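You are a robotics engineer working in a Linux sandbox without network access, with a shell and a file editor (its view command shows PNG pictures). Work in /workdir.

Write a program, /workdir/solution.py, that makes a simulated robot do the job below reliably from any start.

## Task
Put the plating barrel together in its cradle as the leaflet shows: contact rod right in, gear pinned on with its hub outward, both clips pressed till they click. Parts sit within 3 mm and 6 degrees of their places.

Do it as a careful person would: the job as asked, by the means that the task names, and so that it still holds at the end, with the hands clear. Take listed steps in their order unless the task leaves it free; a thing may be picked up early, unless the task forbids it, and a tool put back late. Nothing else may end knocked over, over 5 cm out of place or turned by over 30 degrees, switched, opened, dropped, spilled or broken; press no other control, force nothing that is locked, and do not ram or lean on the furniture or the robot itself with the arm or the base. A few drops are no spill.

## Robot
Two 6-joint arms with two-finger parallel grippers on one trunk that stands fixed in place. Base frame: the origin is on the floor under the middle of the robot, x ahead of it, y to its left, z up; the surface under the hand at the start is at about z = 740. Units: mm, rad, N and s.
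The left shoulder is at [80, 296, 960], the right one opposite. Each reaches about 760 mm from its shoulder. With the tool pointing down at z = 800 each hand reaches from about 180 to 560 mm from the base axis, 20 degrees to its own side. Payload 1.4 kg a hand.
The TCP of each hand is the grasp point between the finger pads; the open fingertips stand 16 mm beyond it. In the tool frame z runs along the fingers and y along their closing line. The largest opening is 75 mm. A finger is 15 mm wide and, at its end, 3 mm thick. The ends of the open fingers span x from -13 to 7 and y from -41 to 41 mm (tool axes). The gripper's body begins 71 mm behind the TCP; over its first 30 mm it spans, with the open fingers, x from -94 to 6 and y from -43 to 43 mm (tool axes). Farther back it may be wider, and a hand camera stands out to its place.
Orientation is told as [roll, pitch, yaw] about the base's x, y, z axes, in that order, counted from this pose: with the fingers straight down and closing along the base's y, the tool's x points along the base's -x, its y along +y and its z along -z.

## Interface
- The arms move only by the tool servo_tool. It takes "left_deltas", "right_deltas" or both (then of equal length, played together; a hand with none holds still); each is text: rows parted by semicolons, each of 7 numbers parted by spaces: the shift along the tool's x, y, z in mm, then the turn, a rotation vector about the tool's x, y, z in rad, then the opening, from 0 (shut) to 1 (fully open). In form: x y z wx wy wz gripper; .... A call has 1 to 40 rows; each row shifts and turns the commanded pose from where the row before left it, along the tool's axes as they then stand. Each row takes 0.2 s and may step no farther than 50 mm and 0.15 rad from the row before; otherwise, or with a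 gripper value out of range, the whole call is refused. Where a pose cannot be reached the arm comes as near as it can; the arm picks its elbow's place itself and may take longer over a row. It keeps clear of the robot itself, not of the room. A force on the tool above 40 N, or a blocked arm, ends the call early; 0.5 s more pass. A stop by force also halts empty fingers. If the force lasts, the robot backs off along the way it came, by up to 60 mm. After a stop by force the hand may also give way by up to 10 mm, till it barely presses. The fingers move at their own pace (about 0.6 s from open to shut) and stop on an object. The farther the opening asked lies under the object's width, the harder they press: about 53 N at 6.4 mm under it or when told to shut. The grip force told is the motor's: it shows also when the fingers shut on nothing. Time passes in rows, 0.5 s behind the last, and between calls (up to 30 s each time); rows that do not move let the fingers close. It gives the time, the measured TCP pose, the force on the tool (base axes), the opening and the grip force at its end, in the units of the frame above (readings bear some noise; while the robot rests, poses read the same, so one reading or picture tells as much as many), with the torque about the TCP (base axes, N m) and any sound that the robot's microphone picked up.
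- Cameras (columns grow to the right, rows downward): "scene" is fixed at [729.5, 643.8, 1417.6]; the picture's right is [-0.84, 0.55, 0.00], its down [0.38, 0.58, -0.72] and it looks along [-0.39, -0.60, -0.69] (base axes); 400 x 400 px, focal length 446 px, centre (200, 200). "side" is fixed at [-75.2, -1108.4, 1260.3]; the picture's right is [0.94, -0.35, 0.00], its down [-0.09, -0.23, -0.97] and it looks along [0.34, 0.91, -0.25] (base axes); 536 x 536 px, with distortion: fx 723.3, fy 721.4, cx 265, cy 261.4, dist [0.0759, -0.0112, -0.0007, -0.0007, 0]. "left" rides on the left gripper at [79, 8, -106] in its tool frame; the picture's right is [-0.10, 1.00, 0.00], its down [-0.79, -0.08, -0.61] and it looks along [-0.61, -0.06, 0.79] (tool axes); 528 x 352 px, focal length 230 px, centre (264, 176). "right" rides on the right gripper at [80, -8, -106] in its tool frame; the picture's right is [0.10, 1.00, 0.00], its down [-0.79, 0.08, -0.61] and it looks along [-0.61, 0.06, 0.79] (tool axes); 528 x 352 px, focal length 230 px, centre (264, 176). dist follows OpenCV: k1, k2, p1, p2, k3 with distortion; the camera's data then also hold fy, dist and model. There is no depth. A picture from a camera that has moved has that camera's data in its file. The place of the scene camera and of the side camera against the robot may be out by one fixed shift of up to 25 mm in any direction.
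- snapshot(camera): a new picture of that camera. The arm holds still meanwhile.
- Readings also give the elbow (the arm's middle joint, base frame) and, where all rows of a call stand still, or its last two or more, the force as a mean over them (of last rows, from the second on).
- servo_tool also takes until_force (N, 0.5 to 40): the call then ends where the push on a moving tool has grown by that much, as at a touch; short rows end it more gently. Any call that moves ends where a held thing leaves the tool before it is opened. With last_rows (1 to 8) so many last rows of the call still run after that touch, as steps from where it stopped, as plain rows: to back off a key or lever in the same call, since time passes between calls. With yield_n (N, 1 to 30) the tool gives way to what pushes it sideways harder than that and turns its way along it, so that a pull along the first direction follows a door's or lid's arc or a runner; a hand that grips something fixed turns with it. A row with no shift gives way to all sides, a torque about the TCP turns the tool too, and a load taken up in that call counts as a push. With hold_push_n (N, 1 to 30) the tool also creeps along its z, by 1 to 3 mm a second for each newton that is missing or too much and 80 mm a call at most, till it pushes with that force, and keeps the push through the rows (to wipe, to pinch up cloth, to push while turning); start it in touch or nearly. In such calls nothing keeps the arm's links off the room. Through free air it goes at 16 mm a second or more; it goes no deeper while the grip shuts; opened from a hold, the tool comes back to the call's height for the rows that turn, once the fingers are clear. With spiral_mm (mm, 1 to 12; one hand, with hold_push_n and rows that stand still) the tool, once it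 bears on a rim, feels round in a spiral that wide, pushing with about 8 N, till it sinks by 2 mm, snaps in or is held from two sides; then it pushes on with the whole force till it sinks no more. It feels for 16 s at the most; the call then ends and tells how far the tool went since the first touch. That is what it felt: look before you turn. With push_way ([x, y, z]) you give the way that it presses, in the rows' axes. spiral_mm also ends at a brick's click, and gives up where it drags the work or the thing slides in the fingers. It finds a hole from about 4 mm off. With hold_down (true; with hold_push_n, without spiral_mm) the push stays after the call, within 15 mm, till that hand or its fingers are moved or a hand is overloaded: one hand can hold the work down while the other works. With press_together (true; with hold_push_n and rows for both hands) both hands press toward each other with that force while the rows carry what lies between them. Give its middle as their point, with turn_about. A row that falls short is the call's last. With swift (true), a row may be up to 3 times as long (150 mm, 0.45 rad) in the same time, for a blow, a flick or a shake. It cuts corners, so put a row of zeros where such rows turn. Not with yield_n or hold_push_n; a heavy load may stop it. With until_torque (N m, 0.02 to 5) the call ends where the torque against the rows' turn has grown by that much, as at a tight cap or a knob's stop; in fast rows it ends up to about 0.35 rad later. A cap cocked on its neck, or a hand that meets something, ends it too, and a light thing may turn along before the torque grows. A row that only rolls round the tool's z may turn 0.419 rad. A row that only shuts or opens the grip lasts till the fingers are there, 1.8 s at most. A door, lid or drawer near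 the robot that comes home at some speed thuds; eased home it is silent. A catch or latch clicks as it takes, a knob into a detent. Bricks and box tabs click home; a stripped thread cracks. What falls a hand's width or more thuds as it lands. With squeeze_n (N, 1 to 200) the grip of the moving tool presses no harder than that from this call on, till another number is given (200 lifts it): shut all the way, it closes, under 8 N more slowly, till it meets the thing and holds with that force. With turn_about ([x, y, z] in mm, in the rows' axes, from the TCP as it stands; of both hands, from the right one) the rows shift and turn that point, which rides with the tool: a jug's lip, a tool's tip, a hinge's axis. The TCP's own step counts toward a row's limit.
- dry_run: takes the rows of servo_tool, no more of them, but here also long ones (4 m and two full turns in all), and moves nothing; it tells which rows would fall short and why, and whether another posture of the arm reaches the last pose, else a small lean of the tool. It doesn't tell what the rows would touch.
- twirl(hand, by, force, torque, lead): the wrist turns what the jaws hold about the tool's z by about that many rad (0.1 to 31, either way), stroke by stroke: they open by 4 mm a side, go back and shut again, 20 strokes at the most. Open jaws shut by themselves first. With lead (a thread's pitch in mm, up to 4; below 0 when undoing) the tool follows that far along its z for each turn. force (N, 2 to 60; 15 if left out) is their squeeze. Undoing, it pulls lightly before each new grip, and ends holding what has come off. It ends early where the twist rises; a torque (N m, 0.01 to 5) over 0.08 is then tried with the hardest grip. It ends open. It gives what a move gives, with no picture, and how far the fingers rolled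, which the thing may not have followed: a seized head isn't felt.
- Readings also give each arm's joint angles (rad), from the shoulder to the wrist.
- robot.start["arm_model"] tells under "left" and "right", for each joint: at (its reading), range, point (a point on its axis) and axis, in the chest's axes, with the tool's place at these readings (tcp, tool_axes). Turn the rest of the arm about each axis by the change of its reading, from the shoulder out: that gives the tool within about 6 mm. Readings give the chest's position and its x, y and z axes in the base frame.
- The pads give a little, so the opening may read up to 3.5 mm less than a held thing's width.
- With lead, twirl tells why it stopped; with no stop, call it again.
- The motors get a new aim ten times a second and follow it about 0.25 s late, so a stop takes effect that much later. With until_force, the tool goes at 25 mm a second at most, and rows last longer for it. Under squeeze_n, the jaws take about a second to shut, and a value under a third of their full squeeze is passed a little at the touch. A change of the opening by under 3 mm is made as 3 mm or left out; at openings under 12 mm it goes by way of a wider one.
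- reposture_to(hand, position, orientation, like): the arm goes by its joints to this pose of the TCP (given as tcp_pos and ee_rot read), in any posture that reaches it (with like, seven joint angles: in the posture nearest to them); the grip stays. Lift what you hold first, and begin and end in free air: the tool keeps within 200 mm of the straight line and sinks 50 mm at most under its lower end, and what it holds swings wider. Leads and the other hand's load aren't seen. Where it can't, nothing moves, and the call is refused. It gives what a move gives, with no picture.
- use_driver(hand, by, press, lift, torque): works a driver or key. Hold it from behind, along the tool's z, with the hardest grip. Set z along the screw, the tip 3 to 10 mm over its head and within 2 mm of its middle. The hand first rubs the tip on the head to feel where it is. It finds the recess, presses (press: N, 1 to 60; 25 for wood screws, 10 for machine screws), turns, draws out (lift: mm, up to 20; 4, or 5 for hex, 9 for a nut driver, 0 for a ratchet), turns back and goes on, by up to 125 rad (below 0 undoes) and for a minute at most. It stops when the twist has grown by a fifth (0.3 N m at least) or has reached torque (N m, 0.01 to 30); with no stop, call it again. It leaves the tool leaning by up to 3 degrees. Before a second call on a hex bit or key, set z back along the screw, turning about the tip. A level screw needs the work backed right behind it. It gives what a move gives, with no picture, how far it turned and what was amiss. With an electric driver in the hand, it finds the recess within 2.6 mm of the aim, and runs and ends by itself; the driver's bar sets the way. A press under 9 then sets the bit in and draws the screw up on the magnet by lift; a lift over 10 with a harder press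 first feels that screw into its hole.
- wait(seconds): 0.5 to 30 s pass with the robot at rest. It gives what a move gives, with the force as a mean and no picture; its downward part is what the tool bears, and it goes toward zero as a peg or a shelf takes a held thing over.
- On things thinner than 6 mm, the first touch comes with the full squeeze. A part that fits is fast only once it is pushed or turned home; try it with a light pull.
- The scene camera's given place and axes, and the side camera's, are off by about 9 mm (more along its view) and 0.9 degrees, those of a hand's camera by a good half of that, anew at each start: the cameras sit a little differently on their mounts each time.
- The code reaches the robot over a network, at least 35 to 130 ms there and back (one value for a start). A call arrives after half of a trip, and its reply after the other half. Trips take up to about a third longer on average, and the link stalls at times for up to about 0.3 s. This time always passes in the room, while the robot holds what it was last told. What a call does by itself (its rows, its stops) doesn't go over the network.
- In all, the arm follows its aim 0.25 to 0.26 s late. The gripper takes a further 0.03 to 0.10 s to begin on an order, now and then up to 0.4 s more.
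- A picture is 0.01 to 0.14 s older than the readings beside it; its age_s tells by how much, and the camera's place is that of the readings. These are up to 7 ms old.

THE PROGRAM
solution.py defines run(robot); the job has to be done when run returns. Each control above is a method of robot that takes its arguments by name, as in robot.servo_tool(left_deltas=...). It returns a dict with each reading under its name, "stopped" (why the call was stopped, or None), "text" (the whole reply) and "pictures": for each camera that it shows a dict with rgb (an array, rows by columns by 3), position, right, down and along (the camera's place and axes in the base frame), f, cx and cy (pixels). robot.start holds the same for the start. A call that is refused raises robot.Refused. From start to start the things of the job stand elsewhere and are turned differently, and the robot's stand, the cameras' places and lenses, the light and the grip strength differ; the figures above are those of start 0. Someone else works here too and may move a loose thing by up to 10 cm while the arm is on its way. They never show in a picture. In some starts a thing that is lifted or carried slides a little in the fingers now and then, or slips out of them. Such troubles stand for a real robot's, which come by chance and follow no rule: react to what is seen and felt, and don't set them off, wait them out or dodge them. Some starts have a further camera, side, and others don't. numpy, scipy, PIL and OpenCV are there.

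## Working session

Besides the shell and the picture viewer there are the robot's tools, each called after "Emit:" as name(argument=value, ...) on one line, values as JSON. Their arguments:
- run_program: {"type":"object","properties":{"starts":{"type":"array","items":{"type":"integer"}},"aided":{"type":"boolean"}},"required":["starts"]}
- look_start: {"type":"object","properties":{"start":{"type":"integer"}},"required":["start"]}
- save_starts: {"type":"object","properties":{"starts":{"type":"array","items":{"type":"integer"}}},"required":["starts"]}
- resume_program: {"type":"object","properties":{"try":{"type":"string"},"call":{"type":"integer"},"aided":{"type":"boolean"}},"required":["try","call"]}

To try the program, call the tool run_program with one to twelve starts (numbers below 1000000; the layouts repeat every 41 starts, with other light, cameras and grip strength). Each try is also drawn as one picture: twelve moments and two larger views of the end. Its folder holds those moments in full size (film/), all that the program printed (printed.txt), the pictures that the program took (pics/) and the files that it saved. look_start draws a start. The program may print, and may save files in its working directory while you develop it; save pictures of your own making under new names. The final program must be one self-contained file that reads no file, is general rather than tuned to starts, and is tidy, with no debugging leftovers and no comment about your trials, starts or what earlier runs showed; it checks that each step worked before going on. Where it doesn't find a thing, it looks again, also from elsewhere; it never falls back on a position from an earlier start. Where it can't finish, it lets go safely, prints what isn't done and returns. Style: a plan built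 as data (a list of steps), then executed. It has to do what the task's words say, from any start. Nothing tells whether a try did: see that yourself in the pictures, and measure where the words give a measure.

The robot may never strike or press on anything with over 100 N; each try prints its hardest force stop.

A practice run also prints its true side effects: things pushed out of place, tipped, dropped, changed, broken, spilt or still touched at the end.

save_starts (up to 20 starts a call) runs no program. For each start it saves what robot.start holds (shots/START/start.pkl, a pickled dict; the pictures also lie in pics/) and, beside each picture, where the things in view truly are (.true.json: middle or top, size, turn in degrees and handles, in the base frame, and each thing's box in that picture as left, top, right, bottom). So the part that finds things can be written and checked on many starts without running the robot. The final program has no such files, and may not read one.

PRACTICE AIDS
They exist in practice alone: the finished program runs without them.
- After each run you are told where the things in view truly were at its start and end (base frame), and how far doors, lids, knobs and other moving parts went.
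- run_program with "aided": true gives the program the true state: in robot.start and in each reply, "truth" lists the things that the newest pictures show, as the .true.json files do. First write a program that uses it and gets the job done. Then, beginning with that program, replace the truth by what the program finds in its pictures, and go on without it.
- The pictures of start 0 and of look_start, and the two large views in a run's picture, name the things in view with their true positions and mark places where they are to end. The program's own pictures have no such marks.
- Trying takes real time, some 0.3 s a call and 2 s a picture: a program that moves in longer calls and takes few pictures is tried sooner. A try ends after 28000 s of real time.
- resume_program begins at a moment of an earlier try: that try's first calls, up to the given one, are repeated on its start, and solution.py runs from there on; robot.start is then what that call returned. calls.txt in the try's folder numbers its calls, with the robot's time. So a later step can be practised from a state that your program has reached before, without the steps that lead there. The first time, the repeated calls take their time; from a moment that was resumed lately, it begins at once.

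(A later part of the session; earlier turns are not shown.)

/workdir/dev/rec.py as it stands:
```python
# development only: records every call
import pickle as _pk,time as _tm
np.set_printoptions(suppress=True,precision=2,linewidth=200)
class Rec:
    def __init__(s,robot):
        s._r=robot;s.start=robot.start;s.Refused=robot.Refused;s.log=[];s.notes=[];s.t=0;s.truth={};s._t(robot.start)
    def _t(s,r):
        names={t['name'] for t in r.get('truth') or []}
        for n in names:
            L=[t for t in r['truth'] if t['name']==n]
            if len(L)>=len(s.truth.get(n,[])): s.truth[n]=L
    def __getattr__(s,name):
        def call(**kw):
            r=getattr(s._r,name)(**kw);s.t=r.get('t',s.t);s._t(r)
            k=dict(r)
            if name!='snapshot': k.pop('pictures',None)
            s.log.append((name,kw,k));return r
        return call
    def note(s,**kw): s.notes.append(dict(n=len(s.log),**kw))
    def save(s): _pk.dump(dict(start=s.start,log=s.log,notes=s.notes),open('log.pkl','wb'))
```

Emit:
run_program(starts=[1,22,5,10,19,25,6,7], aided=true)

```text
start 1: the program ran to its end; ended at 862 s after 458 calls; force stops 0; side effects: none; picture: runs/016_start1/film.png
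truly, at the start (base frame, mm): baffle plate middle [375.0, 230.0, 785.0], turned -90.0 degrees; contact rod middle [595.0, 274.0, 755.0], turned 90.0 degrees; drive gear middle [367.0, -92.0, 749.0], turned 155.0 degrees; lock pin middle [577.0, -33.0, 746.0], turned -29.0 degrees; barrel door middle [355.0, 56.0, 753.0], turned 89.0 degrees; door clip middle [470.0, -70.0, 755.0], turned 131.0 degrees; door clip middle [547.0, -211.0, 755.0], turned -159.0 degrees
truly, at the end (base frame, mm): baffle plate middle [496.0, 102.0, 812.0], turned -93.0 degrees; contact rod middle [495.0, 145.0, 808.0], turned -179.0 degrees; drive gear middle [496.0, 7.0, 808.0], turned 0.0 degrees; lock pin middle [496.0, -10.0, 813.0], turned -162.0 degrees; barrel door middle [496.0, 102.0, 867.0], turned 90.0 degrees; door clip middle [496.0, 56.0, 867.0], turned 90.0 degrees; door clip middle [496.0, 146.0, 867.0], turned -89.0 degrees
baffle into its slot: no free way for the right arm
The barrel is put together.
t 862 cpu 80 MB 446

start 22: the program ran to its end; ended at 1352 s after 937 calls; force stops 0; side effects: none; picture: runs/016_start22/film.png
truly, at the start (base frame, mm): baffle plate middle [325.0, 280.0, 785.0], turned -90.0 degrees; contact rod middle [545.0, 323.0, 755.0], turned 90.0 degrees; drive gear middle [347.0, -99.0, 749.0], turned 67.0 degrees; lock pin middle [547.0, 64.0, 746.0], turned -126.0 degrees; barrel door middle [330.0, 153.0, 753.0], turned -111.0 degrees; door clip middle [408.0, -17.0, 755.0], turned 48.0 degrees; door clip middle [481.0, -40.0, 755.0], turned -86.0 degrees; barrel drum middle [445.0, 137.0, 814.0], turned -90.0 degrees; barrel leaflet middle [706.0, 125.0, 873.0], turned -91.0 degrees
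truly, at the end (base frame, mm): baffle plate middle [444.0, 149.0, 812.0], turned -96.0 degrees; contact rod middle [445.0, 194.0, 808.0], turned -5.0 degrees; drive gear middle [444.0, 54.0, 808.0], turned -180.0 degrees; lock pin middle [444.0, 37.0, 813.0], turned 171.0 degrees; barrel door middle [444.0, 149.0, 867.0], turned 90.0 degrees; door clip middle [444.0, 194.0, 867.0], turned -89.0 degrees; door clip middle [444.0, 104.0, 867.0], turned -90.0 degrees
clip at the rod's end: the clip would not go in
The barrel is put together.
t 1352 cpu 97 MB 522

start 5: the program ran to its end; ended at 833 s after 488 calls; force stops 0; side effects: none; picture: runs/016_start5/film.png
truly, at the start (base frame, mm): baffle plate middle [275.0, 180.0, 785.0], turned -90.0 degrees; contact rod middle [495.0, 224.0, 755.0], turned 90.0 degrees; drive gear middle [292.0, -202.0, 749.0], turned -4.0 degrees; lock pin middle [587.0, -191.0, 746.0], turned -155.0 degrees; barrel door middle [504.0, -5.0, 753.0], turned -102.0 degrees; door clip middle [376.0, -138.0, 755.0], turned 28.0 degrees; door clip middle [443.0, -141.0, 755.0], turned 161.0 degrees; barrel drum middle [395.0, 37.0, 814.0], turned -90.0 degrees; barrel leaflet middle [671.0, 86.0, 873.0], turned -92.0 degrees
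truly, at the end (base frame, mm): baffle plate middle [394.0, 49.0, 812.0], turned -101.0 degrees; contact rod middle [394.0, 93.0, 808.0], turned -173.0 degrees; drive gear middle [395.0, -45.0, 808.0], turned 180.0 degrees; lock pin middle [395.0, -62.0, 813.0], turned -170.0 degrees; barrel door middle [394.0, 50.0, 867.0], turned -90.0 degrees; door clip middle [395.0, 4.0, 867.0], turned 91.0 degrees; door clip middle [394.0, 94.0, 867.0], turned -89.0 degrees
The barrel is put together.
t 833 cpu 69 MB 434

start 10: the program ran to its end; ended at 984 s after 549 calls; force stops 0; side effects: none; picture: runs/016_start10/film.png
truly, at the start (base frame, mm): baffle plate middle [425.0, 230.0, 785.0], turned -90.0 degrees; contact rod middle [645.0, 274.0, 755.0], turned 90.0 degrees; drive gear middle [416.0, -45.0, 749.0], turned -67.0 degrees; lock pin middle [639.0, 1.0, 746.0], turned -96.0 degrees; barrel door middle [427.0, 114.0, 753.0], turned -73.0 degrees; door clip middle [521.0, -63.0, 755.0], turned -110.0 degrees; door clip middle [554.0, -216.0, 755.0], turned -25.0 degrees; barrel drum middle [545.0, 87.0, 814.0], turned -90.0 degrees
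truly, at the end (base frame, mm): baffle plate middle [546.0, 100.0, 812.0], turned -95.0 degrees; contact rod middle [546.0, 145.0, 808.0], turned -5.0 degrees; drive gear middle [546.0, 6.0, 808.0], turned 150.0 degrees; lock pin middle [546.0, -11.0, 813.0], turned 140.0 degrees; barrel door middle [546.0, 101.0, 867.0], turned -90.0 degrees; door clip middle [546.0, 55.0, 867.0], turned -90.0 degrees; door clip middle [546.0, 145.0, 867.0], turned 90.0 degrees
The barrel is put together.
t 984 cpu 77 MB 464

start 19: the program ran to its end; ended at 1005 s after 583 calls; force stops 0; side effects: none; picture: runs/016_start19/film.png
truly, at the start (base frame, mm): baffle plate middle [375.0, 130.0, 785.0], turned -90.0 degrees; contact rod middle [595.0, 174.0, 755.0], turned 90.0 degrees; drive gear middle [364.0, -42.0, 749.0], turned 96.0 degrees; lock pin middle [544.0, -177.0, 746.0], turned -167.0 degrees; barrel door middle [611.0, -57.0, 753.0], turned 77.0 degrees; door clip middle [416.0, -168.0, 755.0], turned 72.0 degrees; door clip middle [359.0, -226.0, 755.0], turned -174.0 degrees; barrel drum middle [495.0, -13.0, 814.0], turned -90.0 degrees
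truly, at the end (base frame, mm): contact rod middle [496.0, 45.0, 808.0], turned -5.0 degrees; drive gear middle [496.0, -93.0, 808.0], turned -46.0 degrees; lock pin middle [496.0, -110.0, 813.0], turned -168.0 degrees; barrel door middle [496.0, 2.0, 867.0], turned 90.0 degrees; door clip middle [496.0, -44.0, 867.0], turned 90.0 degrees; door clip middle [496.0, 46.0, 867.0], turned 90.0 degrees
The barrel is put together.
t 1005 cpu 87 MB 424

start 25: the program ran to its end; ended at 1930 s after 1518 calls; force stops 0; side effects: none; picture: runs/016_start25/film.png
truly, at the start (base frame, mm): baffle plate middle [425.0, 130.0, 785.0], turned -90.0 degrees; contact rod middle [645.0, 174.0, 755.0], turned 90.0 degrees; drive gear middle [431.0, -176.0, 749.0], turned 58.0 degrees; lock pin middle [634.0, -87.0, 746.0], turned 177.0 degrees; barrel door middle [415.0, 3.0, 753.0], turned -72.0 degrees; door clip middle [535.0, -217.0, 755.0], turned -148.0 degrees; door clip middle [519.0, -288.0, 755.0], turned 140.0 degrees
truly, at the end (base frame, mm): baffle plate middle [546.0, 1.0, 812.0], turned -92.0 degrees; contact rod middle [546.0, 46.0, 808.0], turned -1.0 degrees; drive gear middle [546.0, -95.0, 808.0], turned 151.0 degrees; lock pin middle [545.0, -111.0, 813.0], turned -171.0 degrees; barrel door middle [546.0, 1.0, 867.0], turned -90.0 degrees; door clip middle [546.0, 46.0, 867.0], turned -90.0 degrees; door clip middle [546.0, -44.0, 867.0], turned 90.0 degrees
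clip at the gear's end: the clip would not go in
clip at the gear's end: the clip would not go in
The barrel is put together.
t 1930 cpu 108 MB 597

start 6: the program ran to its end; ended at 858 s after 438 calls; force stops 0; side effects: none; picture: runs/016_start6/film.png
truly, at the start (base frame, mm): baffle plate middle [275.0, 230.0, 785.0], turned -90.0 degrees; contact rod middle [495.0, 273.0, 755.0], turned 90.0 degrees; drive gear middle [239.0, -96.0, 749.0], turned -86.0 degrees; lock pin middle [500.0, 77.0, 746.0], turned 26.0 degrees; barrel door middle [258.0, 83.0, 753.0], turned 110.0 degrees; door clip middle [360.0, -70.0, 755.0], turned -22.0 degrees; door clip middle [297.0, -92.0, 755.0], turned -178.0 degrees; barrel drum middle [395.0, 87.0, 814.0], turned -90.0 degrees; barrel leaflet middle [671.0, 23.0, 873.0], turned -88.0 degrees
truly, at the end (base frame, mm): baffle plate middle [396.0, 100.0, 812.0], turned -97.0 degrees; contact rod middle [396.0, 144.0, 808.0], turned -6.0 degrees; drive gear middle [396.0, 6.0, 808.0], turned -35.0 degrees; lock pin middle [396.0, -11.0, 813.0], turned -157.0 degrees; barrel door middle [396.0, 99.0, 867.0], turned 90.0 degrees; door clip middle [396.0, 145.0, 867.0], turned -90.0 degrees; door clip middle [396.0, 55.0, 867.0], turned -90.0 degrees
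gear onto the shaft, hub outward: the fingers missed the gear
The barrel is put together.
t 858 cpu 80 MB 439

start 7: the program ran to its end; ended at 1241 s after 778 calls; force stops 0; side effects: none; picture: runs/016_start7/film.png
truly, at the start (base frame, mm): baffle plate middle [325.0, 130.0, 785.0], turned -90.0 degrees; contact rod middle [545.0, 173.0, 755.0], turned 90.0 degrees; drive gear middle [340.0, -214.0, 749.0], turned -165.0 degrees; lock pin middle [526.0, -155.0, 746.0], turned -10.0 degrees; barrel door middle [322.0, -34.0, 753.0], turned -74.0 degrees; door clip middle [445.0, -187.0, 755.0], turned -93.0 degrees; door clip middle [354.0, -301.0, 755.0], turned 2.0 degrees; barrel drum middle [445.0, -13.0, 814.0], turned -90.0 degrees
truly, at the end (base frame, mm): baffle plate middle [446.0, 0.0, 812.0], turned -103.0 degrees; contact rod middle [446.0, 45.0, 808.0], turned -173.0 degrees; drive gear middle [446.0, -95.0, 808.0], turned -180.0 degrees; lock pin middle [446.0, -112.0, 813.0], turned -177.0 degrees; barrel door middle [446.0, -1.0, 867.0], turned -90.0 degrees; door clip middle [446.0, -45.0, 867.0], turned -90.0 degrees; door clip middle [446.0, 45.0, 867.0], turned 91.0 degrees
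baffle into its slot: the baffle would not go in
The barrel is put together.
t 1240 cpu 93 MB 511
```

```bash
cd /workdir; awk '/STEP 0/{f=1} /STEP 1/{f=0} f' runs/016_start7/trace.txt | grep -v " grip \| lower \|locate" | cut -c1-210 | head -64
```

```text
 46  134s STEP 0 baffle into its slot
 48  138s choose left direct merit 2.2 width 4 lean 23 spot cpu 27
 50  144s  pregrasp q 0.51 [-1.3 1.1 -0.0][0.0 -0.0 -0.3] [-1.6  1.   0.4]
 61  160s   move 102:101.4[2.0 -0.5]F-2 x2 aside [0.0 0.0 0.0] trim [0.3 -1.4 3.3]
 62  160s  drum 0.72/206  mouth [-1.1 -2.0 -0.2] [-0.3 -0.2 -0.2]
 62  160s  measured False ERR [-0.7 0.2 2.0]
 64  165s  drum 0.59/169  mouth [-0.7 1.0 -0.0] [0.2 -0.0 0.4]
 66  169s  drum 0.47/284  mouth [0.4 0.2 -0.2] [0.3 0.0 0.2]
 68  181s  watch 0.58/73[-0.4 -0.8 0.5] 0.72/95[-0.9 -0.3 0.2] tip [1.4 -1.6 -0.0] turn [-0.7 -0.4 -0.1] ERR [0.4 0.1 -0.0]
 69  182s   move 94:94.4[-0.2 0.3]F1 x1 aside [0.0 0.0 0.0] trim [0.3 -1.4 3.3]
 74  187s  advance True 91:91.4[-0.2 -0.1]F2 89:89.6[0.1 -0.2]F1 86:86.1[-0.2 0.6]F1 84:85.5[-0.0 -0.4]F1 81:81.3[-1.2 -0.0]F2
 77  191s   move 85:84.4[-0.1 0.9]F-1 x3 aside [0.0 0.0 0.0] trim [-0.5 0.3 3.3]
 80  195s   move 85:87.2[2.3 -1.1]F4 x3 aside [0.0 0.0 0.0] trim [-1.9 1.8 -0.6]
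 83  199s   move 85:86.9[4.2 -2.3]F4 x3 aside [0.0 0.0 0.0] trim [-4.0 6.3 -3.8]
 84  199s  drum 0.54/256  mouth [0.5 2.2 -1.7] [0.2 -0.1 0.1]
 84  199s  measured False ERR [0.2 -0.1 1.0]
 88  204s   move 85:87.9[4.2 -5.3]F11 x4 aside [1.5 0.0 0.0] trim [-9.0 9.0 -9.0]
 89  205s  advance False 83:87.3[4.3 -5.4]F17
 91  207s   move 93:89.5[1.2 -2.6]F3 x2 aside [2.9 0.0 0.0] trim [-9.0 9.0 -9.0]
 94  210s  advance False 90:89.1[1.4 -2.7]F11 88:88.5[3.7 -2.9]F12 85:87.9[3.5 -3.0]F12
 96  212s   move 93:89.4[2.8 -1.8]F3 x2 aside [0.0 0.0 0.0] trim [-9.0 9.0 -8.9]
 99  215s  advance False 90:89.1[3.1 -1.5]F11 88:88.5[4.9 -1.4]F12 85:88.0[5.5 -1.3]F15
101  217s   move 93:89.6[1.9 -1.7]F9 x2 aside [1.5 2.4 0.0] trim [-9.0 9.0 -8.9]
103  219s  advance False 90:89.2[2.2 -1.5]F12 88:88.6[4.6 -1.7]F13
105  222s   move 93:89.7[1.2 1.6]F10 x2 aside [1.5 -2.4 0.0] trim [-9.0 7.8 -8.9]
107  224s  advance False 90:89.3[1.6 1.9]F12 88:88.8[3.3 1.5]F13
108  225s   move 93:89.4[-0.6 0.1]F4 x1 aside [4.1 0.0 0.0] trim [-9.0 6.7 -8.8]
111  228s  advance False 90:88.9[1.5 0.0]F11 88:88.5[2.0 0.3]F12 85:87.6[2.1 0.2]F17
113  230s   move 93:89.5[4.0 -0.2]F9 x2 aside [-1.2 0.0 0.0] trim [-9.0 7.1 -8.8]
115  232s  advance False 90:89.2[4.4 0.0]F11 88:88.3[5.4 0.1]F14
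116  233s   move 98:96.8[3.1 -0.3]F-2 x1 aside [-1.2 0.0 0.0] trim [0.0 0.0 0.0]
118  238s   move 102:101.6[0.6 0.5]F-1 x2 aside [0.0 0.0 0.0] trim [0.9 -1.4 2.4]
119  238s  drum 0.70/214  mouth [0.4 -0.1 -0.3] [-0.2 -0.2 0.1]
119  238s  measured False ERR [-0.1 -0.8 0.6]
121  244s  drum 0.55/172  mouth [-0.6 1.3 -0.4] [0.2 0.1 0.4]
123  251s  drum 0.48/241  mouth [1.1 -1.5 -0.7] [0.1 -0.0 -0.1]
124  259s  watch 0.58/79[-0.6 -0.8 0.3] 0.75/100[-0.9 -0.3 0.3] tip [0.8 0.1 0.2] turn [-0.0 -0.5 0.1] ERR [0.3 0.3 -0.2]
126  261s   move 94:93.9[-0.1 0.5]F1 x2 aside [0.0 0.0 0.0] trim [0.5 -2.1 2.4]
130  265s  advance True 91:91.8[-0.7 0.8]F1 89:88.7[-0.1 -0.1]F1 86:85.8[0.1 -0.3]F1 84:83.2[-0.3 -0.2]F-0
133  268s   move 85:85.9[0.2 -1.3]F1 x3 aside [0.0 0.0 0.0] trim [0.6 -2.5 5.2]
136  273s   move 85:87.8[3.5 -1.6]F6 x3 aside [0.0 0.0 0.0] trim [-1.4 1.2 -0.3]
139  277s   move 85:87.1[4.3 -3.3]F4 x3 aside [0.0 0.0 0.0] trim [-4.5 5.5 -3.7]
140  277s  drum 0.54/260  mouth [0.2 1.3 -1.7] [0.3 0.0 0.1]
140  277s  measured False ERR [0.1 -0.1 0.9]
144  282s   move 85:87.4[5.0 -2.6]F12 x4 aside [2.5 0.0 0.0] trim [-9.0 9.0 -9.0]
145  283s  advance False 83:87.2[5.3 -2.8]F14
147  285s   move 93:89.6[1.4 -1.9]F5 x2 aside [3.9 0.0 0.0] trim [-9.0 9.0 -9.0]
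150  288s  advance False 90:89.3[1.4 -2.1]F10 88:88.4[4.2 -1.6]F12 85:87.7[4.2 -1.7]F16
152  290s   move 93:89.6[3.4 -0.9]F3 x2 aside [1.0 0.0 0.0] trim [-9.0 9.0 -8.9]
155  293s  advance False 90:89.2[3.8 -0.8]F10 88:88.4[4.4 -0.9]F12 85:87.9[6.2 -1.1]F15
157  295s   move 93:89.2[1.8 0.1]F3 x2 aside [2.5 2.4 0.0] trim [-9.0 8.9 -8.8]
159  297s  advance False 90:88.9[2.0 0.1]F7 88:88.2[4.5 0.1]F14
161  300s   move 93:89.5[0.6 2.0]F5 x2 aside [2.5 -2.4 0.0] trim [-9.0 6.7 -8.8]
164  303s  advance False 90:89.0[1.1 2.4]F11 88:88.6[1.0 2.3]F11 85:88.0[3.5 1.7]F15
166  305s   move 93:89.2[-0.2 1.2]F6 x2 aside [5.1 0.0 0.0] trim [-8.7 3.6 -8.8]
169  308s  advance False 90:88.8[-0.4 1.3]F10 88:88.3[2.3 0.9]F11 85:87.5[1.8 0.6]F17
171  310s   move 93:89.4[3.6 -0.7]F9 x2 aside [-0.2 0.0 0.0] trim [-9.0 3.2 -8.7]
173  312s  advance False 90:88.8[3.8 -0.6]F10 88:88.1[5.5 -1.0]F13
174  313s   move 98:96.2[1.8 0.3]F-2 x1 aside [-0.2 0.0 0.0] trim [0.0 0.0 0.0]
176  318s   move 102:102.9[2.3 0.3]F-3 x2 aside [0.0 0.0 0.0] trim [1.5 -2.0 3.1]
177  318s  drum 0.72/206  mouth [0.6 0.6 -0.8] [-0.2 -0.2 0.1]
177  318s  measured False ERR [0.9 -0.4 0.5]
179  323s  drum 0.49/259  mouth [-1.2 1.2 -0.5] [0.1 0.1 0.3]
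181  329s  drum 0.65/194  mouth [0.7 -0.1 0.5] [0.2 0.1 -0.0]
```

```bash
cd /workdir; awk '/STEP 6/{f=1} f' runs/016_start22/trace.txt | grep -v " grip \| lower \|locate" | cut -c1-190 | head -60
```

```text
398  704s STEP 6 clip at the rod's end
401  715s choose left direct merit 2.1 width 14 lean 12 spot cpu 72
405  732s  pregrasp q 0.54 [-1.2 -1.6 -0.0][0.4 -0.3 -0.1] [-1.3  0.3  0.4]
417  751s   move 25:25.9[-1.5 -1.1]F-2 x2 aside [0.0 0.0 0.0] trim [1.7 0.6 0.1]
418  751s  held 0.51 tip [2.5 0.2 -2.1] turn [0.4 12.8 0.1] w 13.2 DOUBT
418  751s  drum 0.66/98 ribs 0.2 mouth [0.7 1.5 -0.3] [-0.1 0.1 -0.2]
418  751s  measured False ERR [-1.6 -0.3 -1.7]
420  757s  drum 0.52/55 ribs 0.0 mouth [-0.5 1.7 1.0] [0.2 0.2 0.4]
422  763s  drum 0.54/157 ribs 0.4 mouth [-0.2 1.6 1.7] [0.4 -0.5 -0.0]
423  770s  watch 0.63/58[0.1 -0.9 0.3] 0.39/67[-0.8 -0.5 0.2] tip [6.1 -0.4 1.1] turn [0.6 -13.6 0.6] ERR [-0.1 -0.8 -0.2]
428  775s   move 17:16.9[0.4 -0.2]F-1 x5 aside [0.0 0.0 0.0] trim [2.8 1.0 -1.3]
434  781s  advance True 15:16.0[0.5 0.2]F2 12:12.3[-0.2 0.8]F0 10:11.1[0.3 -0.8]F1 7:8.8[-0.6 -0.2]F2 5:7.0[-0.4 -0.2]F1 2:3.2[-0.1 -0.1]F2
435  781s  held 0.39 tip [0.8 0.0 0.7] turn [0.4 0.4 -0.2] w 13.2 
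435  781s  drum 0.62/120 ribs 0.6 mouth [-0.1 1.7 -0.7] [-0.1 -0.1 -0.3]
435  781s  measured True ERR [1.0 -0.6 -0.9]
442  789s  advance True 2:2.9[0.2 0.0]F0 -1:1.0[0.3 -0.2]F1
447  794s  push False 4:3.2[0.4 -0.4]F-1 -4:0.7[0.2 0.3]F6 -8:0.0[-0.1 0.2]F11 -12:-1.0[0.1 0.0]F16 -15:-1.7[-0.2 -0.1]F22 -18:-3.3[-1.4 0.6]F25
448  795s   move 6:7.0[0.5 0.0]F-2 x1 aside [0.0 1.4 0.0] trim [0.9 2.6 1.6]
451  798s  advance True 3:6.5[0.3 -0.0]F1 0:4.8[-0.2 0.5]F1 -2:2.3[0.2 0.3]F2
452  798s  held 0.42 tip [0.0 -0.1 0.2] turn [0.4 0.4 -0.3] w 13.2 
452  798s  drum 0.55/119 ribs 0.4 mouth [0.2 2.7 -0.8] [-0.1 0.1 -0.1]
452  798s  measured True ERR [1.0 -0.2 -0.8]
459  806s  advance True 1:4.1[-0.3 0.2]F1 -1:2.3[-0.5 0.1]F2 -4:0.8[-0.3 0.8]F7
463  809s  push False 4:4.5[-0.1 0.0]F-1 -7:-0.2[-0.6 0.7]F15 -11:-0.7[-0.5 1.4]F20 -14:-1.6[-0.7 0.7]F22 -18:-4.0[-2.6 1.4]F28
465  812s   move 6:6.2[-0.3 0.7]F-2 x2 aside [0.0 -1.4 0.0] trim [0.8 0.8 -0.6]
467  814s  advance True 3:4.9[-0.5 0.4]F-0 0:3.4[0.1 0.4]F1
468  814s  held 0.42 tip [0.1 -0.1 0.1] turn [0.3 0.6 -0.1] w 13.2 
468  814s  drum 0.59/116 ribs 0.4 mouth [0.0 0.8 -0.6] [-0.0 0.2 -0.2]
468  814s  measured True ERR [1.2 -0.2 -0.9]
474  821s  advance True 2:3.5[0.0 0.4]F0 -1:1.1[-0.3 0.5]F1
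479  826s  push False 4:4.0[0.2 0.2]F-2 -4:0.2[-0.5 0.8]F5 -8:-0.6[-0.6 0.8]F13 -12:-1.3[-0.8 0.8]F15 -15:-1.9[-0.8 0.8]F21 -18:-3.4[-1.6 1.3]F26
481  828s   move 6:7.1[-0.5 0.3]F-1 x2 aside [1.4 0.0 0.0] trim [1.6 -1.3 1.1]
484  831s  advance True 2:6.6[-0.6 0.6]F1 -0:4.4[-1.6 1.1]F1 -3:2.3[-1.4 0.7]F2
485  831s  held 0.52 tip [0.1 -0.1 0.0] turn [0.3 0.4 -0.2] w 13.2 
485  831s  drum 0.60/117 ribs 0.4 mouth [-0.3 1.9 -1.0] [-0.2 0.0 0.0]
485  831s  measured True ERR [1.3 -0.4 -1.4]
492  839s  advance True 1:2.7[-1.1 -0.1]F0 -1:1.0[-0.8 0.2]F2
496  842s  push False 4:4.7[-0.5 -0.6]F-1 -5:0.1[-0.7 0.2]F8 -8:-0.6[-1.1 -0.2]F16 -12:-1.4[-1.0 -0.2]F20 -15:-1.9[-1.0 -0.1]F24
498  845s   move 6:5.2[1.4 -0.1]F-1 x2 aside [-1.4 0.0 0.0] trim [2.7 -1.0 -0.2]
500  847s  advance True 3:4.4[1.4 -0.2]F1 0:2.8[1.8 0.2]F-0
501  847s  held 0.51 tip [-0.0 -0.0 0.1] turn [0.2 0.1 -0.1] w 13.2 
501  847s  drum 0.62/112 ribs 0.3 mouth [-0.1 1.8 -0.4] [-0.0 -0.0 -0.0]
501  847s  measured True ERR [1.2 0.4 -0.8]
509  856s  advance True 1:3.4[0.8 0.4]F1 -1:2.6[0.9 0.8]F3 -4:0.1[0.8 -0.4]F3
513  860s  push False 4:4.9[0.5 -0.1]F-2 -7:-0.8[0.7 0.1]F10 -11:-1.4[0.6 -0.0]F15 -14:-2.2[0.4 -0.3]F22 -18:-3.7[-0.8 0.1]F25
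514  861s   move 21:22.5[-1.6 1.2]F-3 x1 aside [-1.4 0.0 0.0] trim [0.0 0.0 0.0]
516  863s   move 25:27.6[-1.0 0.1]F-1 x2 aside [0.0 0.0 0.0] trim [1.7 -1.2 -1.1]
517  863s  held 0.41 tip [0.0 0.1 0.0] turn [-0.1 -0.0 0.2] w 13.2 
517  863s  drum 0.52/130 ribs 0.1 mouth [-1.0 1.4 -0.8] [-0.2 -0.1 -0.3]
517  863s  measured True ERR [0.9 0.5 -0.9]
519  870s  drum 0.32/36 ribs 0.0 mouth [-2.0 0.1 0.6] [0.1 0.2 0.7]
521  873s  drum 0.44/16 ribs 0.0 mouth [0.0 0.0 0.0] [0.0 0.0 0.0]
522  880s  watch 0.47/58[-0.1 -0.9 0.4] 0.49/72[-0.1 -1.0 0.3] tip [0.1 0.0 -0.1] turn [0.0 0.0 0.0] ERR [1.0 0.5 -1.0]
525  883s   move 17:17.3[-0.1 0.3]F-1 x3 aside [0.0 0.0 0.0] trim [4.2 -2.7 -3.3]
531  889s  advance True 15:15.4[-1.2 0.1]F1 12:13.5[0.3 0.6]F0 10:10.7[0.1 -0.1]F1 7:8.1[0.5 -0.1]F1 5:6.4[0.5 -0.7]F2 2:3.9[-0.0 -0.3]F1
532  889s  held 0.53 tip [0.0 -0.2 -0.0] turn [0.3 0.0 -0.1] w 13.2 
532  889s  drum 0.56/129 ribs 0.2 mouth [-1.3 0.9 -0.9] [-0.3 0.1 -0.3]
532  889s  measured True ERR [0.3 0.0 -0.9]
535  893s  advance True 2:2.6[0.8 0.2]F1 -1:0.8[0.7 0.4]F4
538  896s  push False 4:3.9[0.4 0.2]F2 -4:-0.4[0.4 -0.1]F11 -8:-0.9[0.7 0.2]F15 -12:-1.9[0.5 0.3]F23
```

```bash
cd /workdir && cp -r src dev/src_016 && wc -l src/*.py && ls runs | tail -20 && cat dev/mk.sh
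```

```text
   180 src/a_geometry.py
   250 src/b_vision.py
   113 src/c_arms.py
   142 src/d_shapes.py
   155 src/d_things.py
   168 src/e_motion.py
   143 src/f_sight.py
   294 src/g_look.py
   112 src/h_plan.py
   139 src/i_handle.py
   345 src/j_assemble.py
  2041 total
014_start2
014_start26
014_start35
014_start8
014_start9
015_start1
015_start14
015_start2
015_start22
015_start3
015_start5
015_start9
016_start1
016_start10
016_start19
016_start22
016_start25
016_start5
016_start6
016_start7
#!/bin/bash
# usage: mk.sh extra.py  -> dev build of solution.py
cd /workdir; cat src/*.py dev/rec.py "$@" > solution.py; python -m py_compile solution.py
```

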